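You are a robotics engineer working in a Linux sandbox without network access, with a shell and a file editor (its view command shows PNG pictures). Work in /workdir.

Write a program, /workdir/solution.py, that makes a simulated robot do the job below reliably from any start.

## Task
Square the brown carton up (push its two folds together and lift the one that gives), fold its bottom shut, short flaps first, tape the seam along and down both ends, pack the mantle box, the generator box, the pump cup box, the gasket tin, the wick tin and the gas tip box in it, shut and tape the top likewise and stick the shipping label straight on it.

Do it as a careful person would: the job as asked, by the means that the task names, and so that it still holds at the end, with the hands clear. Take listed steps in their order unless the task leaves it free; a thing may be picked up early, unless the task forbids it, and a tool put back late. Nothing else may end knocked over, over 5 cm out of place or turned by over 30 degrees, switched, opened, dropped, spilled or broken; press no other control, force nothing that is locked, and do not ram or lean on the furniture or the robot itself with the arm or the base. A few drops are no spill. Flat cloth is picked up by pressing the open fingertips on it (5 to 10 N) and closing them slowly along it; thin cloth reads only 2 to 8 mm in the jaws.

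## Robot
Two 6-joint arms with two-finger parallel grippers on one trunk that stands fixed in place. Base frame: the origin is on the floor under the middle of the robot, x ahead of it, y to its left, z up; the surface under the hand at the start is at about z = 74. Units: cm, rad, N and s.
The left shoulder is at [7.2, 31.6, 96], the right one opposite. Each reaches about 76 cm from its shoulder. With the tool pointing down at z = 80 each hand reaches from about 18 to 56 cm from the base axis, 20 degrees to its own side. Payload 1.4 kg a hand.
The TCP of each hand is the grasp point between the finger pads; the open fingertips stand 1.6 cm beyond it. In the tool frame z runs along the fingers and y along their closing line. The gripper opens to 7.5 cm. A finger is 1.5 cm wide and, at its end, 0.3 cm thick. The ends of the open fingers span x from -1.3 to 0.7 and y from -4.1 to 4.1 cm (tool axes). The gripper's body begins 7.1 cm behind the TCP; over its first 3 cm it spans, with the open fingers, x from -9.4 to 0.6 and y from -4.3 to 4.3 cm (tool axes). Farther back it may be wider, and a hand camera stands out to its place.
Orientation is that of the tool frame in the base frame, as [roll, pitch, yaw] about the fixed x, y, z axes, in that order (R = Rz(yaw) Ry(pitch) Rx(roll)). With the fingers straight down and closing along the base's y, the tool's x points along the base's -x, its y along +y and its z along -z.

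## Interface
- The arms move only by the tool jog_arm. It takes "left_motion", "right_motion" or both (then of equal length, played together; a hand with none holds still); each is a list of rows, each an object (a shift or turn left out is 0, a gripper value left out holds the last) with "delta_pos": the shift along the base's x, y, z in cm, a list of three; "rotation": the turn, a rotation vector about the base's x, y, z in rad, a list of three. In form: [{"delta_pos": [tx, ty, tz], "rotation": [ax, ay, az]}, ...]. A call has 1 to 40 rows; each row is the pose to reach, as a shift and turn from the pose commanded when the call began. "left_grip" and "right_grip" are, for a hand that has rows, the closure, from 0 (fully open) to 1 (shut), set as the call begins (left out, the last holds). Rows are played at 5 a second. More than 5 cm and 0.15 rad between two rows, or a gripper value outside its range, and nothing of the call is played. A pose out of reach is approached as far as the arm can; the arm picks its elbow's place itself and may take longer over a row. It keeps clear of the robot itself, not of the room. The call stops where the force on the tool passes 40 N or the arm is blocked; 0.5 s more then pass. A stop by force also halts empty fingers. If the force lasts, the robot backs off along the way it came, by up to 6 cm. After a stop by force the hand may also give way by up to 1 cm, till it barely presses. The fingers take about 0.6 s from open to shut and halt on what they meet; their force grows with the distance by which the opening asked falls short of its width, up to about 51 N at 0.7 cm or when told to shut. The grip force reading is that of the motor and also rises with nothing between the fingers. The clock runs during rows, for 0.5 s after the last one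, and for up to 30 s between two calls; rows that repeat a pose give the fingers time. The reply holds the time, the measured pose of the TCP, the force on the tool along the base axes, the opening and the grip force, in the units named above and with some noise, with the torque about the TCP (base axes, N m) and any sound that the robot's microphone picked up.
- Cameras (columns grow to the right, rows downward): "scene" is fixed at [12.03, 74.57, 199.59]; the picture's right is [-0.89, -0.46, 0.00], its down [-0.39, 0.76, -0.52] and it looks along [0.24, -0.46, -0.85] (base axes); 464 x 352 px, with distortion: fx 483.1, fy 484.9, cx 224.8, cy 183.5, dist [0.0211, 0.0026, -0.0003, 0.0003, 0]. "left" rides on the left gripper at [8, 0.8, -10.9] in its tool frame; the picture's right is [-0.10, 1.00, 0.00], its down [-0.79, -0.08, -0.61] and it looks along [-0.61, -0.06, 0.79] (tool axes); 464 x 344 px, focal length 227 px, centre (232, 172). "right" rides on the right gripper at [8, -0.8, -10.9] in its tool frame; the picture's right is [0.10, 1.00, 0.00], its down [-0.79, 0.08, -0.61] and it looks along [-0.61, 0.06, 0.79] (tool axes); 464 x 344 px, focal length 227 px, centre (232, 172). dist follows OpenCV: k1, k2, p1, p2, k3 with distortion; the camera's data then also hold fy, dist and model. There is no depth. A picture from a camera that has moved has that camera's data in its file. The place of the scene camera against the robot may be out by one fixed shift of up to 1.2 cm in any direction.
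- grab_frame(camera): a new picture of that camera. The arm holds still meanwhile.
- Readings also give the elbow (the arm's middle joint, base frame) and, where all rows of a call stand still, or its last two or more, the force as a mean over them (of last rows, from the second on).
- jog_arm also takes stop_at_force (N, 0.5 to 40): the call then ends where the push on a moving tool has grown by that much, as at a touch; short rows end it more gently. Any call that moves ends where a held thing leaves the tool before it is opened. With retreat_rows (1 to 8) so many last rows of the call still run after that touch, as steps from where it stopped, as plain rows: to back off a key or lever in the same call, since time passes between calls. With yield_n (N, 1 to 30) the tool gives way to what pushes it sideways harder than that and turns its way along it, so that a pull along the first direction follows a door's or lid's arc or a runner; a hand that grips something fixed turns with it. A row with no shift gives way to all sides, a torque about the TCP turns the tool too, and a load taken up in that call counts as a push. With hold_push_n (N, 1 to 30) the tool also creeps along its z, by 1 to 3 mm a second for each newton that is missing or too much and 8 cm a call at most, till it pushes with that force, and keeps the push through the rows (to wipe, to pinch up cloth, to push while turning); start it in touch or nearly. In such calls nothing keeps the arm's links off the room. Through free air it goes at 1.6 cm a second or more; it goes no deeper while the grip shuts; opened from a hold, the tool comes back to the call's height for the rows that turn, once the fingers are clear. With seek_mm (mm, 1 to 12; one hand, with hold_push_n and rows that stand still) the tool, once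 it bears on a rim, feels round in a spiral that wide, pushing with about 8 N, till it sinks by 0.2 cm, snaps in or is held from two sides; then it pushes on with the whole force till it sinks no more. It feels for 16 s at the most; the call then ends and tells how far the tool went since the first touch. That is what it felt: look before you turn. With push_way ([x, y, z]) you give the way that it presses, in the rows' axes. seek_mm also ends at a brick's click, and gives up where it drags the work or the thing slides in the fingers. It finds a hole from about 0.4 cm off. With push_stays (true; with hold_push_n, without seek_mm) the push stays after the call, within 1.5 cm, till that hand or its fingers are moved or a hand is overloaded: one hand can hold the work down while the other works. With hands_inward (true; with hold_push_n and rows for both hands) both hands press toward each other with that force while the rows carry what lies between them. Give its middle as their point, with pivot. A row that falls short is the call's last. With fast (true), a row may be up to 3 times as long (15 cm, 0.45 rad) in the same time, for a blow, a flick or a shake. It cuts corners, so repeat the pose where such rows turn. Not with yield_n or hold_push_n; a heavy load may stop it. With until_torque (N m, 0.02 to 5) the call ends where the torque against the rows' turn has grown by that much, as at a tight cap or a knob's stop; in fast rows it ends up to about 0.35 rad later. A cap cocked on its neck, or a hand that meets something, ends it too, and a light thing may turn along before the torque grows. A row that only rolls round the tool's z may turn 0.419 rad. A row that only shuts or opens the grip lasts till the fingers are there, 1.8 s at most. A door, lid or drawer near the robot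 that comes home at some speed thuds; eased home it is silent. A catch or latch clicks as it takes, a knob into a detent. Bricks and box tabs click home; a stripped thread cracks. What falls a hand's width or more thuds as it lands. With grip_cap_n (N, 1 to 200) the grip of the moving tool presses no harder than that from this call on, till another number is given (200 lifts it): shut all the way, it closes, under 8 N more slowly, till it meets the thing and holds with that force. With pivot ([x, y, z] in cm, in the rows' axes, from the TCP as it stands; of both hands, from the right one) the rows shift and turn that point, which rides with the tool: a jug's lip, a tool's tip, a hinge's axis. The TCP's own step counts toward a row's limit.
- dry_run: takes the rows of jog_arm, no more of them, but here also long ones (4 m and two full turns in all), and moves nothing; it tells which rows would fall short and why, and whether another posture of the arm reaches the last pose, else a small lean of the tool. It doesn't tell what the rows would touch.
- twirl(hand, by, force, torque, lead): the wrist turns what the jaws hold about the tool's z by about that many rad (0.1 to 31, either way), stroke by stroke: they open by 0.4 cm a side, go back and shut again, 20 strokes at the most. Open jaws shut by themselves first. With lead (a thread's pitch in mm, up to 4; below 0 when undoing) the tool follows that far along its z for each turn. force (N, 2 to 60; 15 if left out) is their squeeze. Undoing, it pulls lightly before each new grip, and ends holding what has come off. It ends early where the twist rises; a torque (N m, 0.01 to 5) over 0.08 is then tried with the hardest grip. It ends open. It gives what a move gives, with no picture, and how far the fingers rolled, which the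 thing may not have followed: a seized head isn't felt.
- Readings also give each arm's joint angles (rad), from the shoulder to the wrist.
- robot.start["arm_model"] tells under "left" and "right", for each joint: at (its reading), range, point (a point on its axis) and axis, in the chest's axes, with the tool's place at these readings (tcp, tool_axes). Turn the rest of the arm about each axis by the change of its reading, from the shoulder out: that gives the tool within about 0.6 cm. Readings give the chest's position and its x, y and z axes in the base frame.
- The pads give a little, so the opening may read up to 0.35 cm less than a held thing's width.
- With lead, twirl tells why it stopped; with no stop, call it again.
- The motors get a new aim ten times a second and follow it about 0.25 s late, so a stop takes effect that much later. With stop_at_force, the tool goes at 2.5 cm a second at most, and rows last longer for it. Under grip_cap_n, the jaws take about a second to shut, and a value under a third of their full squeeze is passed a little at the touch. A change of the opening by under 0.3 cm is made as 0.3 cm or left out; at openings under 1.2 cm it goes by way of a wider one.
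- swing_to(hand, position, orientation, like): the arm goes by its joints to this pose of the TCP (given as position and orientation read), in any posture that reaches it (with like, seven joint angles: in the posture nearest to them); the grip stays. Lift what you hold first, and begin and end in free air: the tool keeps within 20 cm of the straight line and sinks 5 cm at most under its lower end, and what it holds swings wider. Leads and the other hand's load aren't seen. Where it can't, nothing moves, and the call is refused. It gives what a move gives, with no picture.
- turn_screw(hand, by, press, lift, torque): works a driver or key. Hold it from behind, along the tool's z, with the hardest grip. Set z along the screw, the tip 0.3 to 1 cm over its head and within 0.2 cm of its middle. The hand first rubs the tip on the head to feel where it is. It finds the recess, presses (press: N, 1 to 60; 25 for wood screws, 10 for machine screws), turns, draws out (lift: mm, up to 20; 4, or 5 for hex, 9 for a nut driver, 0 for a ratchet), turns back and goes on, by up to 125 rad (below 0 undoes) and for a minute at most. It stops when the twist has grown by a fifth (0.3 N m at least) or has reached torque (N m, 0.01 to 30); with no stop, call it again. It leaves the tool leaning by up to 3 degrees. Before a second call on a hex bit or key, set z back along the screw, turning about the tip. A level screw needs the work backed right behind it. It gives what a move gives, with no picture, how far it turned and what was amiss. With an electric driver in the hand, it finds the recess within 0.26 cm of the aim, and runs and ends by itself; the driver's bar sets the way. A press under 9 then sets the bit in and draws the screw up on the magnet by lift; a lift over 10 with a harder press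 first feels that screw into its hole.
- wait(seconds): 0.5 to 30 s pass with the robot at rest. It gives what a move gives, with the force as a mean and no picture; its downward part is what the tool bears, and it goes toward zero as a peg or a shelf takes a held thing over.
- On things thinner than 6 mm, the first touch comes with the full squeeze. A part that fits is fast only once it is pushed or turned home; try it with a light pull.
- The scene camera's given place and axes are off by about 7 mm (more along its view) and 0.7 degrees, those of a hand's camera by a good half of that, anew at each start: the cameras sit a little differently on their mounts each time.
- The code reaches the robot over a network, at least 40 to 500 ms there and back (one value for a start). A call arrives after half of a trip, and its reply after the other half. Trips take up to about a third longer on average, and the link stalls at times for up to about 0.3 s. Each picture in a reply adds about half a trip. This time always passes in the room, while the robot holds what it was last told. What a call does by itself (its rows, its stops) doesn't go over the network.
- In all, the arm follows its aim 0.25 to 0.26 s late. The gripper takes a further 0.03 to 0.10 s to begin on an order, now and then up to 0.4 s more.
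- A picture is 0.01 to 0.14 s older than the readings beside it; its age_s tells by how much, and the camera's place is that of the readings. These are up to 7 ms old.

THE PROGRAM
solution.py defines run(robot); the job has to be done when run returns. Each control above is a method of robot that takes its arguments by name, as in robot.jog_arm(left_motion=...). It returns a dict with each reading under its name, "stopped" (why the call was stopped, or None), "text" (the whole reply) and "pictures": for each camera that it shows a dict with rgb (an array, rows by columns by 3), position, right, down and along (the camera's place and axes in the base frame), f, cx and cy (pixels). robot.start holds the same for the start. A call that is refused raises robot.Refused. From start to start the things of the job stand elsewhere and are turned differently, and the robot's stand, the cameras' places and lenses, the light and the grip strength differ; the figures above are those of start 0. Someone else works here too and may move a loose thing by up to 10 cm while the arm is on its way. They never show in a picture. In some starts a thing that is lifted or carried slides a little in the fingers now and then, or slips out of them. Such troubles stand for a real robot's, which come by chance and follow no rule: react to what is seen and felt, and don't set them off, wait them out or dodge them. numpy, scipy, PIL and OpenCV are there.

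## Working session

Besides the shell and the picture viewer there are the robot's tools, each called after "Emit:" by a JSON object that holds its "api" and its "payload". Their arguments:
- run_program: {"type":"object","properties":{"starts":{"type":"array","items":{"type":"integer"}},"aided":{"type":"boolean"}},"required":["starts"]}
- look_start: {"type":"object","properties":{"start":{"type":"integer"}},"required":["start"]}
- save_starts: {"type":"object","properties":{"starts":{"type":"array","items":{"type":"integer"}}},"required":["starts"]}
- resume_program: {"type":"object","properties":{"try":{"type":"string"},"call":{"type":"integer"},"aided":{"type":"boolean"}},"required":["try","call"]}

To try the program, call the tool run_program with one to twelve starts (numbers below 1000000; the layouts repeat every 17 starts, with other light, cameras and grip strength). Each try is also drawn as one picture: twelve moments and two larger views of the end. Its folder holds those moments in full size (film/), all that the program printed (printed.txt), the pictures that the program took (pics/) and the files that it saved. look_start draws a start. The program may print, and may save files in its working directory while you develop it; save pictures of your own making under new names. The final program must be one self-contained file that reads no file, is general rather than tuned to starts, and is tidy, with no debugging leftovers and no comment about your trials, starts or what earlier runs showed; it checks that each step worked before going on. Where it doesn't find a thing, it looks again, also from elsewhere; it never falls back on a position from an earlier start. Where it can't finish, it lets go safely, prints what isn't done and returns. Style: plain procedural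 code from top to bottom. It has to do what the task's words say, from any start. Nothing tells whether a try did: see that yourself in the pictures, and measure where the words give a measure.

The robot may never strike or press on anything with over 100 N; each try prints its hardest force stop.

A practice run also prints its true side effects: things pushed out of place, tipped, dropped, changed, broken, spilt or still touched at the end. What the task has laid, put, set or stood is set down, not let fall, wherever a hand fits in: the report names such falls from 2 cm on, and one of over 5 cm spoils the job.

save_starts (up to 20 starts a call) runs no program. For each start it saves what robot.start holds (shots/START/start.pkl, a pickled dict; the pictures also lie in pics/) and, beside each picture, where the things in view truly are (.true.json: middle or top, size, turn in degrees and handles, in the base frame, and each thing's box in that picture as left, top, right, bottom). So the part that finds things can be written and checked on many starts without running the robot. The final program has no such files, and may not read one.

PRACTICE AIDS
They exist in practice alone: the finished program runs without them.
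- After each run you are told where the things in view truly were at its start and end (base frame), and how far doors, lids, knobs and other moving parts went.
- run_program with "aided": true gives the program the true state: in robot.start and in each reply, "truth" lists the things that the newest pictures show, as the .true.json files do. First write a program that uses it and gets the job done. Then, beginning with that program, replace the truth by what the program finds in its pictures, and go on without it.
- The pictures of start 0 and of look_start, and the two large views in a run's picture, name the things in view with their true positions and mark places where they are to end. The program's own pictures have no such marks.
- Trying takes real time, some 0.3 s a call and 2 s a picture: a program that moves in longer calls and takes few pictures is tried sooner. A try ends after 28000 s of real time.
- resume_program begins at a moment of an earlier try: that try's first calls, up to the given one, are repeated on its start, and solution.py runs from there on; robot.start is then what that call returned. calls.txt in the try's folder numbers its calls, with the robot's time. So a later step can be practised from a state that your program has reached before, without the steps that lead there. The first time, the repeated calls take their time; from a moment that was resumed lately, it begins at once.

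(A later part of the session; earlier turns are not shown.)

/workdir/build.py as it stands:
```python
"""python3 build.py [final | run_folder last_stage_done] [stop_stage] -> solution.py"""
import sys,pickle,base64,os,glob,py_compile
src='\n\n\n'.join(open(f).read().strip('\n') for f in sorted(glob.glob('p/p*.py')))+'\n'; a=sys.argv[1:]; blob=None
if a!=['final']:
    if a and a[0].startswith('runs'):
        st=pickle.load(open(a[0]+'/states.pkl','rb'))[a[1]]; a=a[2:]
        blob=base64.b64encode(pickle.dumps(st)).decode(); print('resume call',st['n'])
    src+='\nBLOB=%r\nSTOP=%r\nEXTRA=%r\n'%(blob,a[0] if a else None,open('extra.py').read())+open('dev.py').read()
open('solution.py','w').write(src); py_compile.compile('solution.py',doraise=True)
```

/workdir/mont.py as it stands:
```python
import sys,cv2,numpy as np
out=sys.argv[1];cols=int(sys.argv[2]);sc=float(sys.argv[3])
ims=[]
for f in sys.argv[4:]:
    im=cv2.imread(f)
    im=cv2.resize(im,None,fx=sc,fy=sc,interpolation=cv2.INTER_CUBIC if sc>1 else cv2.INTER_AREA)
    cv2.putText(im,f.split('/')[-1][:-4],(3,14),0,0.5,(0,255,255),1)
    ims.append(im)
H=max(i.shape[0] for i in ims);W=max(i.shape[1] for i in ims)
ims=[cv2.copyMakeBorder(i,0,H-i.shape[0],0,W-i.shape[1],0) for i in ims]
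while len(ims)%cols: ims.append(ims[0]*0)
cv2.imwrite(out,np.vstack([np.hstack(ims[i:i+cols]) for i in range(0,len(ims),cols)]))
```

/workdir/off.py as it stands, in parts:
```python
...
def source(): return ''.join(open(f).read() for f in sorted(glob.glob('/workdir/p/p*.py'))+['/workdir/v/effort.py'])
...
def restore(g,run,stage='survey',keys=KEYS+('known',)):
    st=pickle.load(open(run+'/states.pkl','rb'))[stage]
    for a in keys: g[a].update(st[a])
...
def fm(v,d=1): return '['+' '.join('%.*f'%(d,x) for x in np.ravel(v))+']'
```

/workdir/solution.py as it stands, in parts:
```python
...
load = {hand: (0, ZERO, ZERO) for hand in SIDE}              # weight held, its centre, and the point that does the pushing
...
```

Emit:
{"api": "run_program", "payload": {"starts": [1,15,10,12], "aided": true}}

```text
start 1: the program ran to its end; ended at 211 s after 87 calls; force stops 0; side effects: none; picture: runs/163_start1/film.png
truly, at the start (base frame, cm): brown carton middle [51.4, 10.1, 74.2], turned -88.0 degrees; mantle box middle [43.4, 39.2, 76.7], turned 67.0 degrees; brown carton inside top [46.9, 9.9, 81.8], turned -88.0 degrees; generator box middle [63.7, 32.1, 76.4], turned 68.0 degrees; pump cup box middle [47.1, 49.1, 76.6], turned 72.0 degrees; gasket tin middle [53.0, 35.1, 76.4], turned 67.0 degrees; wick tin middle [56.9, 45.4, 76.8], turned 72.0 degrees; gas tip box middle [67.6, 42.4, 76.5], turned 72.0 degrees; shipping label middle [54.4, -39.9, 82.7], turned -89.0 degrees; brown carton back bottom flap middle [43.0, -5.2, 75.1], turned to 0.0 degrees (shut 90.0, open 0.0); brown carton front bottom flap middle [42.5, 9.8, 74.2], turned to 0.0 degrees (shut 90.0, open 0.0); brown carton left bottom flap middle [42.8, 13.3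, 74.8], turned to 0.0 degrees (shut 90.0, open 0.0); brown carton back wall middle [51.9, -4.9, 75.1], turned to 178.0 degrees (shut 90.0, open 0.0); brown carton left wall middle [51.3, 13.6, 74.8], turned to 2.0 degrees (shut 90.0, open 0.0); brown carton back top flap middle [60.7, -4.7, 75.1], turned to 0.0 degrees (shut 90.0, open 0.0); red tape gun middle [53.5, -24.4, 78.1], turned 1.0 degrees
truly, at the end (base frame, cm): brown carton middle [45.3, 6.2, 86.6], turned -175.0 degrees; mantle box middle [43.4, 39.2, 76.7], turned 67.0 degrees; brown carton inside top [46.1, -1.5, 91.1], turned -175.0 degrees; generator box middle [63.7, 32.1, 76.4], turned 68.0 degrees; pump cup box middle [47.1, 49.1, 76.6], turned 72.0 degrees; gasket tin middle [53.0, 35.1, 76.4], turned 67.0 degrees; wick tin middle [56.9, 45.4, 76.8], turned 72.0 degrees; gas tip box middle [67.6, 42.4, 76.5], turned 72.0 degrees; shipping label middle [54.4, -39.9, 82.7], turned -89.0 degrees; brown carton front bottom flap middle [45.3, 6.2, 95.5], turned to 0.0 degrees (shut 90.0, open 0.0); brown carton back bottom flap middle [47.0, -9.3, 95.5], turned to -2.8 degrees (shut 90.0, open 0.0); brown carton right bottom flap middle [34.9, -2.5, 95.1], turned to -1.4 degrees (shut 90.0, open 0.0); brown carton right wall middle [35.0, -2.5, 86.6], turned to 90.6 degrees (shut 90.0, open 0.0); brown carton back wall middle [47.0, -9.1, 86.6], turned to 89.4 degrees (shut 90.0, open 0.0); brown carton left bottom flap middle [57.3, -0.4, 95.1], turned to -0.0 degrees (shut 90.0, open 0.0); brown carton left wall middle [57.3, -0.4, 86.6], turned to 90.6 degrees (shut 90.0, open 0.0)
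truly, parts that move: brown carton back bottom flap turns from 90 (shut) to 0 (open) degrees: 0 at the start, -11.3 to 0 on the way, -2.8 at the end; brown carton front bottom flap turns from 90 (shut) to 0 (open) degrees: 0 at the start, 0 to 3.6 on the way, 0 at the end; brown carton left bottom flap turns from 90 (shut) to 0 (open) degrees: 0 at the start, 0 to 0 on the way, -0 at the end; brown carton back wall turns from 90 (shut) to 0 (open) degrees: 178 at the start, 45 to 178 on the way, 89.4 at the end; brown carton left wall turns from 90 (shut) to 0 (open) degrees: 2 at the start, 2 to 135 on the way, 90.6 at the end; brown carton back top flap turns from 90 (shut) to 0 (open) degrees: 0 at the start, -1.1 to 0 on the way, -1.1 at the end; brown carton left top flap turns from 90 (shut) to 0 (open) degrees: 0 at the start, -1.4 to 0 on the way, -1.2 at the end; brown carton front top flap turns from 90 (shut) to 0 (open) degrees: 0 at the start, 0 to 1.9 on the way, 1.4 at the end
DONE 87 210.5

start 15: the program ran to its end; ended at 232 s after 94 calls; force stops 0; side effects: none; picture: runs/163_start15/film.png
truly, at the start (base frame, cm): brown carton middle [47.0, 9.8, 74.2], turned -90.0 degrees; mantle box middle [51.4, 33.1, 76.7], turned 177.0 degrees; brown carton inside top [42.5, 9.8, 81.8], turned -90.0 degrees; generator box middle [51.1, 54.6, 76.4], turned 178.0 degrees; pump cup box middle [40.9, 33.2, 76.6], turned -178.0 degrees; gasket tin middle [52.0, 43.6, 76.4], turned 177.0 degrees; wick tin middle [41.0, 43.7, 76.8], turned -178.0 degrees; gas tip box middle [40.1, 54.7, 76.5], turned -178.0 degrees; shipping label middle [51.0, -41.5, 82.7], turned -90.0 degrees; brown carton back bottom flap middle [38.1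, -5.2, 75.1], turned to 0.0 degrees (shut 90.0, open 0.0); brown carton front bottom flap middle [38.1, 9.8, 74.2], turned to 0.0 degrees (shut 90.0, open 0.0); brown carton left bottom flap middle [38.5, 13.3, 74.8], turned to 0.0 degrees (shut 90.0, open 0.0); brown carton back wall middle [47.0, -5.2, 75.1], turned to 178.0 degrees (shut 90.0, open 0.0); brown carton left wall middle [47.0, 13.3, 74.8], turned to 2.0 degrees (shut 90.0, open 0.0); brown carton back top flap middle [55.9, -5.2, 75.1], turned to 0.0 degrees (shut 90.0, open 0.0); copper reserve cap middle [42.5, 71.2, 76.1], turned -90.0 degrees
truly, at the end (base frame, cm): brown carton middle [42.4, 3.5, 86.6], turned -174.0 degrees; mantle box middle [51.4, 33.1, 76.7], turned 177.0 degrees; brown carton inside top [43.2, -4.2, 91.1], turned -174.0 degrees; generator box middle [51.1, 54.6, 76.4], turned 178.0 degrees; pump cup box middle [40.9, 33.2, 76.6], turned -178.0 degrees; gasket tin middle [52.0, 43.6, 76.4], turned 177.0 degrees; wick tin middle [41.0, 43.7, 76.8], turned -178.0 degrees; gas tip box middle [40.1, 54.7, 76.5], turned -178.0 degrees; shipping label middle [51.0, -41.5, 82.7], turned -90.0 degrees; brown carton front bottom flap middle [42.4, 3.4, 95.5], turned to 0.8 degrees (shut 90.0, open 0.0); brown carton back bottom flap middle [43.9, -12.1, 95.5], turned to -4.4 degrees (shut 90.0, open 0.0); brown carton right bottom flap middle [31.9, -5.3, 95.1], turned to -1.5 degrees (shut 90.0, open 0.0); brown carton back wall middle [43.9, -11.8, 86.6], turned to 90.3 degrees (shut 90.0, open 0.0); brown carton right wall middle [32.0, -5.3, 86.6], turned to 89.7 degrees (shut 90.0, open 0.0); brown carton left bottom flap middle [54.3, -3.1, 95.1], turned to -0.0 degrees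 (shut 90.0, open 0.0); brown carton left wall middle [54.3, -3.1, 86.6], turned to 89.7 degrees (shut 90.0, open 0.0)
truly, parts that move: brown carton back bottom flap turns from 90 (shut) to 0 (open) degrees: 0 at the start, -18.8 to 0 on the way, -4.4 at the end; brown carton front bottom flap turns from 90 (shut) to 0 (open) degrees: 0 at the start, 0 to 1.2 on the way, 0.8 at the end; brown carton left bottom flap turns from 90 (shut) to 0 (open) degrees: 0 at the start, 0 to 0 on the way, -0 at the end; brown carton back wall turns from 90 (shut) to 0 (open) degrees: 178 at the start, 45 to 178 on the way, 90.3 at the end; brown carton left wall turns from 90 (shut) to 0 (open) degrees: 2 at the start, 2 to 135 on the way, 89.7 at the end; brown carton back top flap turns from 90 (shut) to 0 (open) degrees: 0 at the start, -1.2 to 0 on the way, -1 at the end; brown carton right bottom flap turns from 90 (shut) to 0 (open) degrees: -0 at the start, -1.5 to 1.2 on the way, -1.5 at the end; brown carton left top flap turns from 90 (shut) to 0 (open) degrees: 0 at the start, -1.5 to 0 on the way, -1.2 at the end
DONE 94 230.9

start 10: the program ran to its end; ended at 279 s after 103 calls; force stops 0; side effects: none; picture: runs/163_start10/film.png
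truly, at the start (base frame, cm): brown carton middle [45.4, -5.9, 74.2], turned -86.0 degrees; mantle box middle [56.6, 14.4, 76.7], turned -172.0 degrees; brown carton inside top [40.9, -6.2, 81.8], turned -86.0 degrees; generator box middle [52.2, 35.5, 76.4], turned -171.0 degrees; pump cup box middle [46.3, 12.5, 76.6], turned -167.0 degrees; gasket tin middle [55.2, 24.8, 76.4], turned -172.0 degrees; wick tin middle [44.4, 22.8, 76.8], turned -167.0 degrees; gas tip box middle [41.4, 33.5, 76.5], turned -167.0 degrees; shipping label middle [52.7, -56.0, 82.7], turned -89.0 degrees; brown carton front bottom flap middle [36.5, -6.5, 74.2], turned to 0.0 degrees (shut 90.0, open 0.0); brown carton back bottom flap middle [37.5, -21.5, 75.1], turned to 0.0 degrees (shut 90.0, open 0.0); brown carton left bottom flap middle [36.7, -3.0, 74.8], turned to 0.0 degrees (shut 90.0, open 0.0); brown carton back wall middle [46.4, -20.9, 75.1], turned to 178.0 degrees (shut 90.0, open 0.0); brown carton left wall middle [45.2, -2.4, 74.8], turned to 2.0 degrees (shut 90.0, open 0.0); copper reserve cap middle [42.5, 56.2, 76.1], turned -90.0 degrees; winged air valve middle [42.5, 63.3, 76.2], turned -90.0 degrees
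truly, at the end (base frame, cm): brown carton middle [43.7, 5.3, 86.6], turned -174.0 degrees; mantle box middle [56.6, 14.4, 76.7], turned -172.0 degrees; brown carton inside top [44.4, -2.4, 91.1], turned -174.0 degrees; generator box middle [52.2, 35.5, 76.4], turned -171.0 degrees; pump cup box middle [46.0, 13.1, 76.6], turned -179.0 degrees; gasket tin middle [55.2, 24.8, 76.4], turned -172.0 degrees; wick tin middle [44.4, 22.8, 76.8], turned -167.0 degrees; gas tip box middle [41.4, 33.5, 76.5], turned -167.0 degrees; shipping label middle [52.7, -56.0, 82.7], turned -89.0 degrees; brown carton front bottom flap middle [43.7, 5.2, 95.5], turned to 1.1 degrees (shut 90.0, open 0.0); brown carton right bottom flap middle [33.1, -3.5, 95.1], turned to -1.5 degrees (shut 90.0, open 0.0); brown carton back bottom flap middle [45.1, -10.1, 95.5], turned to -0.8 degrees (shut 90.0, open 0.0); brown carton left bottom flap middle [55.5, -1.3, 95.1], turned to -0.6 degrees (shut 90.0, open 0.0); brown carton right wall middle [33.2, -3.5, 86.6], turned to 89.6 degrees (shut 90.0, open 0.0); brown carton back wall middle [45.1, -10.0, 86.6], turned to 90.4 degrees (shut 90.0, open 0.0); brown carton left wall middle [55.5, -1.3, 86.6], turned to 89.6 degrees (shut 90.0, open 0.0)
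truly, parts that move: brown carton front bottom flap turns from 90 (shut) to 0 (open) degrees: 0 at the start, 0 to 1.3 on the way, 1.1 at the end; brown carton back bottom flap turns from 90 (shut) to 0 (open) degrees: 0 at the start, -7.6 to 6.5 on the way, -0.8 at the end; brown carton left bottom flap turns from 90 (shut) to 0 (open) degrees: 0 at the start, -0.6 to 0 on the way, -0.6 at the end; brown carton back wall turns from 90 (shut) to 0 (open) degrees: 178 at the start, 45 to 178 on the way, 90.4 at the end; brown carton left wall turns from 90 (shut) to 0 (open) degrees: 2 at the start, 2 to 135 on the way, 89.6 at the end; brown carton back top flap turns from 90 (shut) to 0 (open) degrees: 0 at the start, 0 to 0 on the way, -0 at the end; brown carton front top flap turns from 90 (shut) to 0 (open) degrees: 0 at the start, 0 to 0.6 on the way, 0.6 at the end; brown carton left top flap turns from 90 (shut) to 0 (open) degrees: 0 at the start, -1.2 to 0 on the way, -1.2 at the end
DONE 103 277.6

start 12: the program ran to its end; ended at 263 s after 103 calls; force stops 0; side effects: none; picture: runs/163_start12/film.png
truly, at the start (base frame, cm): brown carton middle [48.1, 15.7, 74.2], turned -61.0 degrees; mantle box middle [52.2, 62.1, 76.7], turned -33.0 degrees; brown carton inside top [44.3, 13.5, 81.8], turned -61.0 degrees; generator box middle [41.5, 43.4, 76.4], turned -33.0 degrees; pump cup box middle [61.2, 56.7, 76.6], turned -29.0 degrees; gasket tin middle [46.3, 53.3, 76.4], turned -33.0 degrees; wick tin middle [55.8, 47.7, 76.8], turned -29.0 degrees; gas tip box middle [51.0, 37.7, 76.5], turned -28.0 degrees; shipping label middle [50.8, -36.5, 82.7], turned -86.0 degrees; brown carton left bottom flap middle [39.0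, 14.6, 74.8], turned to 0.0 degrees (shut 90.0, open 0.0); brown carton front bottom flap middle [40.4, 11.3, 74.2], turned to 0.0 degrees (shut 90.0, open 0.0); brown carton back bottom flap middle [47.7, -1.8, 75.1], turned to 0.0 degrees (shut 90.0, open 0.0); brown carton left wall middle [46.4, 18.7, 74.8], turned to 2.0 degrees (shut 90.0, open 0.0); brown carton back wall middle [55.5, 2.6, 75.1], turned to 178.0 degrees (shut 90.0, open 0.0); brown carton left top flap middle [53.8, 22.9, 74.8], turned to 0.0 degrees (shut 90.0, open 0.0); red tape gun middle [49.1, -21.1, 78.1], turned 4.0 degrees
truly, at the end (base frame, cm): brown carton middle [41.1, 4.1, 86.6], turned -174.0 degrees; mantle box middle [52.2, 62.1, 76.7], turned -33.0 degrees; brown carton inside top [41.9, -3.5, 91.1], turned -174.0 degrees; generator box middle [41.5, 43.4, 76.4], turned -33.0 degrees; pump cup box middle [61.2, 56.7, 76.6], turned -29.0 degrees; gasket tin middle [46.3, 53.3, 76.4], turned -33.0 degrees; wick tin middle [55.8, 47.7, 76.8], turned -29.0 degrees; gas tip box middle [51.0, 37.7, 76.5], turned -28.0 degrees; shipping label middle [50.8, -36.5, 82.7], turned -86.0 degrees; brown carton front bottom flap middle [41.1, 4.1, 95.5], turned to 0.6 degrees (shut 90.0, open 0.0); brown carton back bottom flap middle [42.8, -11.3, 95.5], turned to -2.6 degrees (shut 90.0, open 0.0); brown carton right bottom flap middle [30.7, -4.8, 95.1], turned to -1.1 degrees (shut 90.0, open 0.0); brown carton left bottom flap middle [53.0, -2.3, 95.1], turned to -0.0 degrees (shut 90.0, open 0.0); brown carton right wall middle [30.8, -4.8, 86.6], turned to 89.8 degrees (shut 90.0, open 0.0); brown carton back wall middle [42.8, -11.2, 86.6], turned to 90.2 degrees (shut 90.0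, open 0.0); brown carton left wall middle [53.0, -2.3, 86.6], turned to 89.8 degrees (shut 90.0, open 0.0)
truly, parts that move: brown carton left bottom flap turns from 90 (shut) to 0 (open) degrees: 0 at the start, 0 to 0 on the way, -0 at the end; brown carton front bottom flap turns from 90 (shut) to 0 (open) degrees: 0 at the start, 0 to 0.6 on the way, 0.6 at the end; brown carton back bottom flap turns from 90 (shut) to 0 (open) degrees: 0 at the start, -12.3 to 0.4 on the way, -2.6 at the end; brown carton left wall turns from 90 (shut) to 0 (open) degrees: 2 at the start, 2 to 135 on the way, 89.8 at the end; brown carton back wall turns from 90 (shut) to 0 (open) degrees: 178 at the start, 45 to 178 on the way, 90.2 at the end; brown carton left top flap turns from 90 (shut) to 0 (open) degrees: 0 at the start, -1.3 to 0 on the way, -1.2 at the end; brown carton front top flap turns from 90 (shut) to 0 (open) degrees: 0 at the start, 0 to 1.8 on the way, 1.3 at the end; brown carton back top flap turns from 90 (shut) to 0 (open) degrees: 0 at the start, -1.2 to 0 on the way, -0.6 at the end
DONE 103 262.0
```

```bash
cd /workdir && for s in 1 15 10 12; do echo == $s; sed -n '/-- stand_up/,$p' runs/163_start$s/log.txt | cut -c1-170 | grep -v realign | head -16; done
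```

```text
== 1
54 -- stand_up
56 dropped at row 22 of 42 [39.6 -3.8 104.8]
66 dropped standing [37.5 -1.8 73.8 -4.3] [0.21 0.09] true ([30.6, 1.3, 86.0], -106.0, 87) [84.3, 95.7]
69 carton [37.3 -1.6] [73 -5 1 1 -1 -6] 0.25 true [37.7 -1.5] [74 -6 0 1 0 -5] z86.0
69 -- true_up
69 > lead {'right': 2}
78 carton [45.7 -2.8] [8 -8 -0 3 -2 -4] 0.21 true [45.9 -2.6] [9 -8 -0 1 0 -5] z86.6
78 > lead {'left': 1, 'right': 3}
87 carton [46.2 -1.6] [5 -1 0 3 -2 -4] 0.24 true [46.0 -1.4] [5 1 -0 -1 0 -3] z86.6
87 DONE
== 15
62 -- stand_up
64 dropped at row 9 of 40 [44.6 -1.8 102.3]
74 dropped lying [48.7 -6.9 22.1 -2.5] [0.03 0.29] true ([47.7, -5.2, 74.7], -67.0, 3) [77.4, 102.6]
77 regrip True 0.27
85 carton [41.8 -5.1] [7 -18 -2 0 -0 -6] 0.22 true [41.8 -4.9] [6 -17 -0 1 1 -6] z86.6
85 -- true_up
85 > lead {'left': 1, 'right': 3}
94 carton [43.2 -4.3] [7 -1 -3 -1 -0 -5] 0.24 true [43.2 -4.1] [6 -0 -0 -2 1 -4] z86.6
94 DONE
== 10
62 -- stand_up
64 dropped at row 13 of 45 [46.5 -4.4 105.6]
75 dropped lying [40.8 -5.4 2.4 -12.7] [0.05 0.48] true ([41.1, -5.5, 74.2], -87.0, 0) [79.1, 100.9]
83 dropped lying [48.1 -4.6 -0.6 -15.7] [0.06 0.43] true ([48.2, -5.4, 74.2], -90.0, 0) [78.7, 101.3]
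86 regrip True 0.27
94 carton [46.2 -2.6] [7 -14 -1 1 1 -4] 0.25 true [46.5 -2.2] [6 -14 -1 -0 1 -2] z86.6
94 -- true_up
94 > lead {'left': 1, 'right': 3}
103 carton [44.2 -2.7] [7 -1 -2 -1 2 -3] 0.28 true [44.4 -2.3] [6 -0 -1 -2 1 -1] z86.6
103 DONE
== 12
63 -- stand_up
65 dropped at row 16 of 42 [47.1 -2.3 105.8]
74 dropped lying [34.1 -3.2 -2.0 -11.5] [0.05 0.47] true ([34.2, -1.3, 74.2], -91.0, 0) [71.5, 108.5]
83 dropped lying [48.0 -0.8 0.9 -19.7] [0.06 0.42] true ([47.8, -1.1, 74.2], -89.0, 0) [71.4, 108.6]
86 regrip True 0.25
94 carton [43.4 -4.2] [7 -18 -1 2 -0 -6] 0.24 true [43.2 -3.9] [6 -16 -0 1 1 -5] z86.6
94 -- true_up
94 > lead {'left': 1, 'right': 3}
103 carton [42.0 -3.8] [8 -2 -2 0 -1 -4] 0.26 true [41.9 -3.5] [6 -0 -0 -1 1 -3] z86.6
103 DONE
```

```bash
cd /workdir && cp extra.py v/extra_drop_standup.py && cp v/extra_base.py extra.py
python3 build.py final && python3 lint.py && cp solution.py v/final_164.py && rm -rf v/p_164 && cp -r p v/p_164; python3 - <<'EOF'
import off,pickle,numpy as np,time
from off import fm
g={}
exec(off.source(),g)
st=pickle.load(open('runs/144_start17/states.pkl','rb'))
off.restore(g,'runs/144_start17','178')
for pl in [[30.8,-25.1,78.3,351.9,0.1,-0.6],[36,-20,78.3,20,0,0],[30.3,-27.3,78.1,4.8,-3.8,-7.0]]:
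    t=time.time()
    try:
        r=g['plan_fetch'](np.array(pl,float)); print(pl,'ok',fm(r[0][0]),fm(r[2][0]),'%.1fs'%(time.time()-t))
    except Exception as e: print(pl,'fail',e,'%.1fs'%(time.time()-t))
off.restore(g,'runs/148_start19','178')
g['swing']=lambda *a,**k:None; g['go']=lambda *a,**k:print('topple plan ok')
g['topple_gun'](np.array([27.7,-22.9,76.0,13.4,27.2,-89.2]))
print(fm(g['plan_fetch'](np.array([30.3,-27.3,78.1,4.8,-3.8,-7.0]))[0][0]))
EOF
```

```text
unused ['run'] twice []
undefined ['np', 'math', 'cv2', 'itertools', 're']
2163 lines; longest 140 0
[30.8, -25.1, 78.3, 351.9, 0.1, -0.6] ok [34.3 -25.6 77.9] [42.5 -26.4 77.7] 0.1s
[36, -20, 78.3, 20, 0, 0] ok [39.3 -18.8 77.9] [42.5 -26.4 77.7] 0.1s
[30.3, -27.3, 78.1, 4.8, -3.8, -7.0] ok [33.8 -27.1 77.5] [42.5 -26.4 77.7] 0.1s
topple plan ok
[33.8 -27.1 77.5]
```

Emit:
{"api": "run_program", "payload": {"starts": [300,301,302,303,304,305]}}

```text
start 300: the program ran to its end; ended at 1134 s after 444 calls; force stops 0; side effects: none; picture: runs/164_start300/film.png
truly, at the start (base frame, cm): brown carton middle [39.3, 12.0, 74.2], turned -90.0 degrees; mantle box middle [55.1, 34.8, 76.7], turned -161.0 degrees; brown carton inside top [34.9, 12.0, 81.8], turned -90.0 degrees; generator box middle [46.9, 54.6, 76.4], turned -161.0 degrees; pump cup box middle [45.3, 31.0, 76.6], turned -157.0 degrees; gasket tin middle [51.8, 44.7, 76.4], turned -161.0 degrees; wick tin middle [41.5, 40.8, 76.8], turned -157.0 degrees; gas tip box middle [36.6, 50.7, 76.5], turned -156.0 degrees; shipping label middle [47.4, -41.4, 82.7], turned -89.0 degrees; brown carton back bottom flap middle [30.3, -3.0, 75.1], turned to 0.0 degrees (shut 90.0, open 0.0); brown carton front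 bottom flap middle [30.4, 12.0, 74.2], turned to 0.0 degrees (shut 90.0, open 0.0); brown carton left bottom flap middle [30.9, 15.5, 74.8], turned to 0.0 degrees (shut 90.0, open 0.0); brown carton back wall middle [39.2, -3.0, 75.1], turned to 178.0 degrees (shut 90.0, open 0.0); brown carton left wall middle [39.4, 15.5, 74.8], turned to 2.0 degrees (shut 90.0, open 0.0); brown carton back top flap middle [48.1, -3.1, 75.1], turned to 0.0 degrees (shut 90.0, open 0.0); brown carton front top flap middle [48.2, 11.9, 74.2], turned to 0.0 degrees (shut 90.0, open 0.0)
truly, at the end (base frame, cm): brown carton middle [42.9, 2.0, 79.2], turned 13.0 degrees; shipping label middle [43.5, -2.0, 84.5], turned -76.0 degrees; brown carton left top flap middle [37.4, -7.1, 83.9], turned to 90.0 degrees (shut 90.0, open 0.0); brown carton back top flap middle [45.5, -9.3, 84.3], turned to 90.0 degrees (shut 90.0, open 0.0); red tape gun middle [47.4, -26.0, 78.1], turned 1.0 degrees; brown carton left wall middle [33.7, -7.9, 79.2], turned to 89.8 degrees (shut 90.0, open 0.0); brown carton back wall middle [46.3, -13.0, 79.2], turned to 90.2 degrees (shut 90.0, open 0.0); packing tool board middle [47.7, -32.9, 74.6], turned -89.0 degrees; label feeder middle [50.0, -41.4, 78.9], turned -88.0 degrees; brown carton front top flap middle [43.7, -1.7, 84.3], turned to 90.3 degrees (shut 90.0, open 0.0); order board middle [46.5, 43.2, 74.6], turned -159.0 degrees; brown carton right top flap middle [51.8, -3.9, 83.9], turned to 90.0 degrees (shut 90.0, open 0.0); brown carton right wall middle [55.5, -3.1, 79.2], turned to 89.8 degrees (shut 90.0, open 0.0)
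truly, parts that move: brown carton back bottom flap turns from 90 (shut) to 0 (open) degrees: 0 at the start, -12 to 90.3 on the way, 90 at the end; brown carton front bottom flap turns from 90 (shut) to 0 (open) degrees: 0 at the start, -0.8 to 90.3 on the way, 90 at the end; brown carton left bottom flap turns from 90 (shut) to 0 (open) degrees: 0 at the start, 0 to 164.9 on the way, 89.7 at the end; brown carton back wall turns from 90 (shut) to 0 (open) degrees: 178 at the start, 45 to 178 on the way, 90.2 at the end; brown carton left wall turns from 90 (shut) to 0 (open) degrees: 2 at the start, 2 to 135 on the way, 89.8 at the end; brown carton back top flap turns from 90 (shut) to 0 (open) degrees: 0 at the start, -1.2 to 90.3 on the way, 90 at the end; brown carton front top flap turns from 90 (shut) to 0 (open) degrees: 0 at the start, -0.9 to 90.3 on the way, 90.3 at the end; brown carton left top flap turns from 90 (shut) to 0 (open) degrees: 0 at the start, -1.3 to 164.1 on the way, 90 at the end
The carton is packed, taped and labelled.

start 301: the program ran to its end; ended at 1494 s after 507 calls; force stops 0; side effects: none; picture: runs/164_start301/film.png
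truly, at the start (base frame, cm): brown carton middle [48.1, 15.7, 74.2], turned -61.0 degrees; mantle box middle [52.2, 62.1, 76.7], turned -33.0 degrees; brown carton inside top [44.3, 13.5, 81.8], turned -61.0 degrees; generator box middle [41.5, 43.4, 76.4], turned -33.0 degrees; pump cup box middle [61.2, 56.7, 76.6], turned -29.0 degrees; gasket tin middle [46.3, 53.3, 76.4], turned -33.0 degrees; wick tin middle [55.8, 47.7, 76.8], turned -29.0 degrees; gas tip box middle [51.0, 37.7, 76.5], turned -28.0 degrees; shipping label middle [50.8, -36.5, 82.7], turned -86.0 degrees; brown carton left bottom flap middle [39.0, 14.6, 74.8], turned to 0.0 degrees (shut 90.0, open 0.0); brown carton front bottom flap middle [40.4, 11.3, 74.2], turned to 0.0 degrees (shut 90.0, open 0.0); brown carton back bottom flap middle [47.7, -1.8, 75.1], turned to 0.0 degrees (shut 90.0, open 0.0); brown carton left wall middle [46.4, 18.7, 74.8], turned to 2.0 degrees (shut 90.0, open 0.0); brown carton back wall middle [55.5, 2.6, 75.1], turned to 178.0 degrees (shut 90.0, open 0.0); brown carton left top flap middle [53.8, 22.9, 74.8], turned to 0.0 degrees (shut 90.0, open 0.0); brown carton front top flap middle [55.9, 20.0, 74.2], turned to 0.0 degrees (shut 90.0, open 0.0)
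truly, at the end (base frame, cm): brown carton middle [40.8, 6.3, 79.2], turned 18.0 degrees; shipping label middle [41.9, 2.4, 84.5], turned -70.0 degrees; brown carton left top flap middle [36.2, -3.3, 83.9], turned to 90.0 degrees (shut 90.0, open 0.0); brown carton back top flap middle [44.4, -4.7, 84.3], turned to 90.0 degrees (shut 90.0, open 0.0); red tape gun middle [49.7, -21.0, 78.1], turned 4.0 degrees; brown carton left wall middle [32.5, -4.5, 79.2], turned to 90.0 degrees (shut 90.0, open 0.0); brown carton front top flap middle [42.0, 2.6, 84.3], turned to 90.3 degrees (shut 90.0, open 0.0); brown carton back wall middle [45.5, -8.3, 79.2], turned to 90.0 degrees (shut 90.0, open 0.0); label feeder middle [53.4, -36.3, 78.9], turned -86.0 degrees; packing tool board middle [50.7, -28.0, 74.6], turned -86.0 degrees; brown carton right top flap middle [50.2, 1.3, 83.9], turned to 90.5 degrees (shut 90.0, open 0.0); order board middle [50.8, 50.1, 74.6], turned -31.0 degrees; brown carton right wall middle [53.8, 2.4, 79.2], turned to 90.0 degrees (shut 90.0, open 0.0)
truly, parts that move: brown carton left bottom flap turns from 90 (shut) to 0 (open) degrees: 0 at the start, 0 to 172 on the way, 89.7 at the end; brown carton front bottom flap turns from 90 (shut) to 0 (open) degrees: 0 at the start, -0.8 to 90.4 on the way, 90 at the end; brown carton back bottom flap turns from 90 (shut) to 0 (open) degrees: 0 at the start, -11.4 to 90.4 on the way, 90 at the end; brown carton left wall turns from 90 (shut) to 0 (open) degrees: 2 at the start, 2 to 135 on the way, 90 at the end; brown carton back wall turns from 90 (shut) to 0 (open) degrees: 178 at the start, 45 to 178 on the way, 90 at the end; brown carton left top flap turns from 90 (shut) to 0 (open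) degrees: 0 at the start, -1.5 to 163.4 on the way, 90 at the end; brown carton front top flap turns from 90 (shut) to 0 (open) degrees: 0 at the start, -1.6 to 90.4 on the way, 90.3 at the end; brown carton back top flap turns from 90 (shut) to 0 (open) degrees: 0 at the start, -0.9 to 90.4 on the way, 90 at the end
The carton is packed, taped and labelled.

start 302: the program ran to its end; ended at 1187 s after 446 calls; force stops 0; side effects: none; picture: runs/164_start302/film.png
truly, at the start (base frame, cm): brown carton middle [50.5, 2.5, 74.2], turned -98.0 degrees; mantle box middle [62.1, 28.3, 76.7], turned -161.0 degrees; brown carton inside top [46.0, 3.1, 81.8], turned -98.0 degrees; generator box middle [53.9, 48.1, 76.4], turned -161.0 degrees; pump cup box middle [52.3, 24.5, 76.6], turned -157.0 degrees; gasket tin middle [58.8, 38.2, 76.4], turned -161.0 degrees; wick tin middle [48.5, 34.3, 76.8], turned -157.0 degrees; gas tip box middle [43.6, 44.2, 76.5], turned -156.0 degrees; shipping label middle [50.7, -50.2, 82.7], turned -86.0 degrees; brown carton back bottom flap middle [39.6, -11.2, 75.1], turned to 0.0 degrees (shut 90.0, open 0.0); brown carton front bottom flap middle [41.6, 3.7, 74.2], turned to 0.0 degrees (shut 90.0, open 0.0); brown carton left bottom flap middle [42.5, 7.1, 74.8], turned to 0.0 degrees (shut 90.0, open 0.0); brown carton back wall middle [48.4, -12.4, 75.1], turned to 178.0 degrees (shut 90.0, open 0.0); copper reserve cap middle [42.5, 61.2, 76.1], turned -90.0 degrees; brown carton left wall middle [50.9, 6.0, 74.8], turned to 2.0 degrees (shut 90.0, open 0.0); brown carton back top flap middle [57.3, -13.6, 75.1], turned to 0.0 degrees (shut 90.0, open 0.0)
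truly, at the end (base frame, cm): brown carton middle [43.9, 2.7, 79.2], turned 12.0 degrees; shipping label middle [44.6, -1.3, 84.5], turned -77.0 degrees; brown carton left top flap middle [38.3, -6.4, 83.9], turned to 89.8 degrees (shut 90.0, open 0.0); brown carton back top flap middle [46.3, -8.6, 84.3], turned to 90.0 degrees (shut 90.0, open 0.0); brown carton left wall middle [34.6, -7.2, 79.2], turned to 90.2 degrees (shut 90.0, open 0.0); brown carton back wall middle [47.1, -12.4, 79.2], turned to 89.8 degrees (shut 90.0, open 0.0); red tape gun middle [50.6, -35.0, 78.1], turned 3.0 degrees; brown carton front top flap middle [44.7, -1.1, 84.3], turned to 90.1 degrees (shut 90.0, open 0.0); packing tool board middle [50.7, -41.7, 74.6], turned -86.0 degrees; order board middle [53.5, 36.7, 74.6], turned -159.0 degrees; brown carton right top flap middle [52.7, -3.3, 83.9], turned to 89.8 degrees (shut 90.0, open 0.0); label feeder middle [53.3, -50.1, 78.9], turned -86.0 degrees; brown carton right wall middle [56.5, -2.5, 79.2], turned to 90.2 degrees (shut 90.0, open 0.0)
truly, parts that move: brown carton back bottom flap turns from 90 (shut) to 0 (open) degrees: 0 at the start, -11.7 to 90.3 on the way, 90 at the end; brown carton front bottom flap turns from 90 (shut) to 0 (open) degrees: 0 at the start, -0.5 to 90.3 on the way, 90 at the end; brown carton left bottom flap turns from 90 (shut) to 0 (open) degrees: 0 at the start, -0.1 to 169.3 on the way, 89.7 at the end; brown carton back wall turns from 90 (shut) to 0 (open) degrees: 178 at the start, 45 to 178 on the way, 89.8 at the end; brown carton left wall turns from 90 (shut) to 0 (open) degrees: 2 at the start, 2 to 135 on the way, 90.2 at the end; brown carton back top flap turns from 90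 (shut) to 0 (open) degrees: 0 at the start, -1.2 to 90.3 on the way, 90 at the end; brown carton right bottom flap turns from 90 (shut) to 0 (open) degrees: -0 at the start, -1.9 to 164.9 on the way, 89.7 at the end; brown carton left top flap turns from 90 (shut) to 0 (open) degrees: 0 at the start, -1.5 to 164.2 on the way, 89.8 at the end
The carton is packed, taped and labelled.

start 303: the program ran to its end; ended at 1189 s after 438 calls; force stops 0; side effects: none; picture: runs/164_start303/film.png
truly, at the start (base frame, cm): mantle box middle [47.6, 54.4, 76.7], turned -23.0 degrees; brown carton inside top [41.0, 11.0, 81.8], turned -95.0 degrees; generator box middle [40.4, 34.2, 76.4], turned -23.0 degrees; pump cup box middle [57.4, 50.6, 76.6], turned -19.0 degrees; gasket tin middle [43.4, 44.8, 76.4], turned -23.0 degrees; wick tin middle [53.7, 40.8, 76.8], turned -19.0 degrees; gas tip box middle [50.7, 30.2, 76.5], turned -18.0 degrees; shipping label middle [49.1, -43.0, 82.7], turned -91.0 degrees; brown carton back bottom flap middle [35.3, -3.6, 75.1], turned to 0.0 degrees (shut 90.0, open 0.0); brown carton front bottom flap middle [36.6, 11.4, 74.2], turned to 0.0 degrees (shut 90.0, open 0.0); brown carton back wall middle [44.1, -4.3, 75.1], turned to 178.0 degrees (shut 90.0, open 0.0); brown carton left bottom flap middle [37.3, 14.8, 74.8], turned to 0.0 degrees (shut 90.0, open 0.0); brown carton left wall middle [45.8, 14.1, 74.8], turned to 2.0 degrees (shut 90.0, open 0.0); brown carton back top flap middle [53.0, -5.1, 75.1], turned to 0.0 degrees (shut 90.0, open 0.0); brown carton front top flap middle [54.3, 9.8, 74.2], turned to 0.0 degrees (shut 90.0, open 0.0); copper reserve cap middle [42.5, 71.2, 76.1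], turned -90.0 degrees
truly, at the end (base frame, cm): brown carton middle [44.3, 2.3, 79.2], turned 11.0 degrees; shipping label middle [44.9, -1.9, 84.5], turned -78.0 degrees; brown carton left top flap middle [38.5, -6.7, 83.9], turned to 90.0 degrees (shut 90.0, open 0.0); brown carton back top flap middle [46.4, -9.0, 84.3], turned to 90.0 degrees (shut 90.0, open 0.0); brown carton left wall middle [34.7, -7.4, 79.2], turned to 90.6 degrees (shut 90.0, open 0.0); red tape gun middle [49.4, -27.7, 78.1], turned -1.0 degrees; brown carton back wall middle [47.1, -12.8, 79.2], turned to 89.4 degrees (shut 90.0, open 0.0); packing tool board middle [49.8, -34.5, 74.6], turned -91.0 degrees; label feeder middle [51.7, -43.1, 78.9], turned -91.0 degrees; brown carton front top flap middle [45.0, -1.4, 84.3], turned to 90.3 degrees (shut 90.0, open 0.0); order board middle [48.4, 42.3, 74.6], turned -21.0 degrees
truly, parts that move: brown carton back bottom flap turns from 90 (shut) to 0 (open) degrees: 0 at the start, -11.7 to 90.3 on the way, 90 at the end; brown carton front bottom flap turns from 90 (shut) to 0 (open) degrees: 0 at the start, -0.8 to 90.3 on the way, 90 at the end; brown carton back wall turns from 90 (shut) to 0 (open) degrees: 178 at the start, 45 to 178 on the way, 89.4 at the end; brown carton left bottom flap turns from 90 (shut) to 0 (open) degrees: 0 at the start, 0 to 163.6 on the way, 89.7 at the end; brown carton left wall turns from 90 (shut) to 0 (open) degrees: 2 at the start, 2 to 135 on the way, 90.6 at the end; brown carton back top flap turns from 90 (shut) to 0 (open) degrees: 0 at the start, -1.3 to 90.3 on the way, 90 at the end; brown carton front top flap turns from 90 (shut) to 0 (open) degrees: 0 at the start, -0.4 to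 90.3 on the way, 90.3 at the end; brown carton right bottom flap turns from 90 (shut) to 0 (open) degrees: -0 at the start, -2.1 to 163.4 on the way, 89.7 at the end
The carton is packed, taped and labelled.

start 304: the program ran to its end; ended at 1318 s after 494 calls; force stops 0; side effects: none; picture: runs/164_start304/film.png
truly, at the start (base frame, cm): brown carton middle [47.0, 9.8, 74.2], turned -90.0 degrees; mantle box middle [51.4, 33.0, 76.7], turned 177.0 degrees; brown carton inside top [42.5, 9.8, 81.8], turned -90.0 degrees; generator box middle [51.1, 54.5, 76.4], turned 177.0 degrees; pump cup box middle [40.9, 33.2, 76.6], turned -179.0 degrees; gasket tin middle [52.0, 43.5, 76.4], turned 177.0 degrees; wick tin middle [41.0, 43.7, 76.8], turned -179.0 degrees; gas tip box middle [40.1, 54.7, 76.5], turned -178.0 degrees; shipping label middle [51.0, -41.5, 82.7], turned -90.0 degrees; brown carton back bottom flap middle [38.1, -5.2, 75.1], turned to 0.0 degrees (shut 90.0, open 0.0); brown carton front bottom flap middle [38.1, 9.8, 74.2], turned to 0.0 degrees (shut 90.0, open 0.0); brown carton left bottom flap middle [38.5, 13.3, 74.8], turned to 0.0 degrees (shut 90.0, open 0.0); brown carton back wall middle [47.0, -5.2, 75.1], turned to 178.0 degrees (shut 90.0, open 0.0); brown carton left wall middle [47.0, 13.3, 74.8], turned to 2.0 degrees (shut 90.0, open 0.0); brown carton back top flap middle [55.9, -5.2, 75.1], turned to 0.0 degrees (shut 90.0, open 0.0); brown carton front top flap middle [55.9, 9.8, 74.2], turned to 0.0 degrees (shut 90.0, open 0.0)
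truly, at the end (base frame, cm): brown carton middle [44.0, 2.5, 79.2], turned 10.0 degrees; shipping label middle [44.8, -1.7, 84.5], turned -78.0 degrees; brown carton left top flap middle [38.1, -6.3, 83.9], turned to 89.7 degrees (shut 90.0, open 0.0); brown carton back top flap middle [46.1, -8.8, 84.3], turned to 90.0 degrees (shut 90.0, open 0.0); brown carton left wall middle [34.4, -6.9, 79.2], turned to 89.3 degrees (shut 90.0, open 0.0); brown carton back wall middle [46.8, -12.6, 79.2], turned to 90.7 degrees (shut 90.0, open 0.0); red tape gun middle [51.4, -26.2, 78.1], turned -1.0 degrees; packing tool board middle [51.5, -33.0, 74.6], turned -90.0 degrees; brown carton front top flap middle [44.7, -1.2, 84.3], turned to 90.0 degrees (shut 90.0, open 0.0); label feeder middle [53.6, -41.5, 78.9], turned -90.0 degrees; order board middle [46.5, 44.1, 74.6], turned 179.0 degrees; brown carton right top flap middle [52.7, -3.8, 83.9], turned to 89.7 degrees (shut 90.0, open 0.0)
truly, parts that move: brown carton back bottom flap turns from 90 (shut) to 0 (open) degrees: 0 at the start, -12.8 to 90.3 on the way, 90 at the end; brown carton front bottom flap turns from 90 (shut) to 0 (open) degrees: 0 at the start, -0.7 to 90.3 on the way, 90 at the end; brown carton left bottom flap turns from 90 (shut) to 0 (open) degrees: 0 at the start, 0 to 169.4 on the way, 89.7 at the end; brown carton back wall turns from 90 (shut) to 0 (open) degrees: 178 at the start, 45 to 178 on the way, 90.7 at the end; brown carton left wall turns from 90 (shut) to 0 (open) degrees: 2 at the start, 2 to 135 on the way, 89.3 at the end; brown carton back top flap turns from 90 (shut) to 0 (open) degrees: 0 at the start, -1.2 to 90.3 on the way, 90 at the end; brown carton front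 top flap turns from 90 (shut) to 0 (open) degrees: 0 at the start, -2.1 to 90.3 on the way, 90 at the end; brown carton left top flap turns from 90 (shut) to 0 (open) degrees: 0 at the start, -1.4 to 162.7 on the way, 89.7 at the end
The carton is packed, taped and labelled.

start 305: the program ran to its end; ended at 1194 s after 457 calls; force stops 0; side effects: none; picture: runs/164_start305/film.png
truly, at the start (base frame, cm): brown carton middle [40.2, -0.7, 74.2], turned -91.0 degrees; mantle box middle [56.8, 30.3, 76.7], turned -96.0 degrees; brown carton inside top [35.7, -0.6, 81.8], turned -91.0 degrees; generator box middle [35.3, 31.3, 76.4], turned -96.0 degrees; pump cup box middle [56.0, 19.8, 76.6], turned -92.0 degrees; gasket tin middle [46.3, 31.5, 76.4], turned -96.0 degrees; wick tin middle [45.6, 20.5, 76.8], turned -92.0 degrees; gas tip box middle [34.5, 20.3, 76.5], turned -91.0 degrees; shipping label middle [41.5, -51.7, 82.7], turned -92.0 degrees; brown carton front bottom flap middle [31.3, -0.6, 74.2], turned to 0.0 degrees (shut 90.0, open 0.0); brown carton left bottom flap middle [31.7, 2.9, 74.8], turned to 0.0 degrees (shut 90.0, open 0.0); brown carton back bottom flap middle [31.0, -15.6, 75.1], turned to 0.0 degrees (shut 90.0, open 0.0); copper reserve cap middle [32.5, 61.2, 76.1], turned -90.0 degrees; brown carton left wall middle [40.2, 2.8, 74.8], turned to 2.0 degrees (shut 90.0, open 0.0); brown carton back wall middle [39.9, -15.7, 75.1], turned to 178.0 degrees (shut 90.0, open 0.0); winged air valve middle [32.5, 68.3, 76.2], turned -90.0 degrees
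truly, at the end (base frame, cm): brown carton middle [44.6, 2.3, 79.2], turned 10.0 degrees; shipping label middle [45.4, -1.7, 84.5], turned -78.0 degrees; red tape gun middle [42.5, -36.5, 78.1], turned -2.0 degrees; brown carton left top flap middle [38.7, -6.5, 83.9], turned to 90.0 degrees (shut 90.0, open 0.0); brown carton back top flap middle [46.6, -9.0, 84.3], turned to 90.0 degrees (shut 90.0, open 0.0); brown carton left wall middle [34.9, -7.2, 79.2], turned to 90.3 degrees (shut 90.0, open 0.0); order board middle [45.4, 26.1, 74.6], turned -94.0 degrees; brown carton back wall middle [47.2, -12.8, 79.2], turned to 89.7 degrees (shut 90.0, open 0.0); packing tool board middle [42.2, -43.2, 74.6], turned -92.0 degrees; brown carton front top flap middle [45.3, -1.4, 84.3], turned to 90.3 degrees (shut 90.0, open 0.0); label feeder middle [44.1, -51.8, 78.9], turned -92.0 degrees; brown carton right top flap middle [53.2, -3.9, 83.9], turned to 90.0 degrees (shut 90.0, open 0.0); black outer flame cap middle [41.0, 61.2, 76.4], turned -90.0 degrees
truly, parts that move: brown carton front bottom flap turns from 90 (shut) to 0 (open) degrees: 0 at the start, -0.6 to 90.3 on the way, 90 at the end; brown carton left bottom flap turns from 90 (shut) to 0 (open) degrees: 0 at the start, 0 to 166.5 on the way, 89.7 at the end; brown carton back bottom flap turns from 90 (shut) to 0 (open) degrees: 0 at the start, -11.3 to 90.3 on the way, 90 at the end; brown carton left wall turns from 90 (shut) to 0 (open) degrees: 2 at the start, 2 to 135 on the way, 90.3 at the end; brown carton back wall turns from 90 (shut) to 0 (open) degrees: 178 at the start, 45 to 178 on the way, 89.7 at the end; brown carton back top flap turns from 90 (shut) to 0 (open) degrees: 0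 at the start, -1.4 to 90.3 on the way, 90 at the end; brown carton left top flap turns from 90 (shut) to 0 (open) degrees: 0 at the start, -1.7 to 162.8 on the way, 90 at the end; brown carton front top flap turns from 90 (shut) to 0 (open) degrees: 0 at the start, -2.1 to 90.3 on the way, 90.3 at the end
The carton is packed, taped and labelled.
```

```bash
cd /workdir && cmp solution.py v/final_164.py && echo "solution.py = final_164"; ls runs | tail -7; ls runs/164_start300; ls runs/164_start300/pics | grep -c png; cat p/p8_tape.py | grep -n 'def \|Trouble' | cut -c1-150; python3 mont.py /tmp/m.png 3 1 $(for s in 300 301 302 303 304 305; do ls runs/164_start$s/film/* | tail -1; done)
```

```text
solution.py = final_164
163_start15
164_start300
164_start301
164_start302
164_start303
164_start304
164_start305
calls.txt
film
film.png
pics
printed.txt
solution.py
108
16:def last_tab():
22:def top_frame(place=None):
26:def lying(place, up=0):
32:def rolling(along, up, tilt, push=0, press=0, aside=0, place=None):
46:def taping_room(place):
51:def taping_place():
63:def straddle(up, force=0, back=0, aside=0):
70:def dab(along, aside, up, force=0):
76:def see_gun():
85:    raise Trouble('the tape gun is not to be seen')
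88:def handle_breadth():
94:def holds_gun():
100:def carry(*waypoints, **options):
107:def take_gun():
130:    raise Trouble('the tape gun cannot be picked up')
133:def above_gun(place):
138:def lay_down(p, R):
149:def put_gun():
155:def release_flaps():
159:def hold_flaps():
171:    raise Trouble('the long flaps do not lie flat')
174:def draw_to(place):
193:def see_shut():
199:def roll(places):
206:def start_tape():
217:def lay_tape(aside):
243:def tape_contrasts():
261:def tape_seam():
280:    raise Trouble('the tape does not hold')
```

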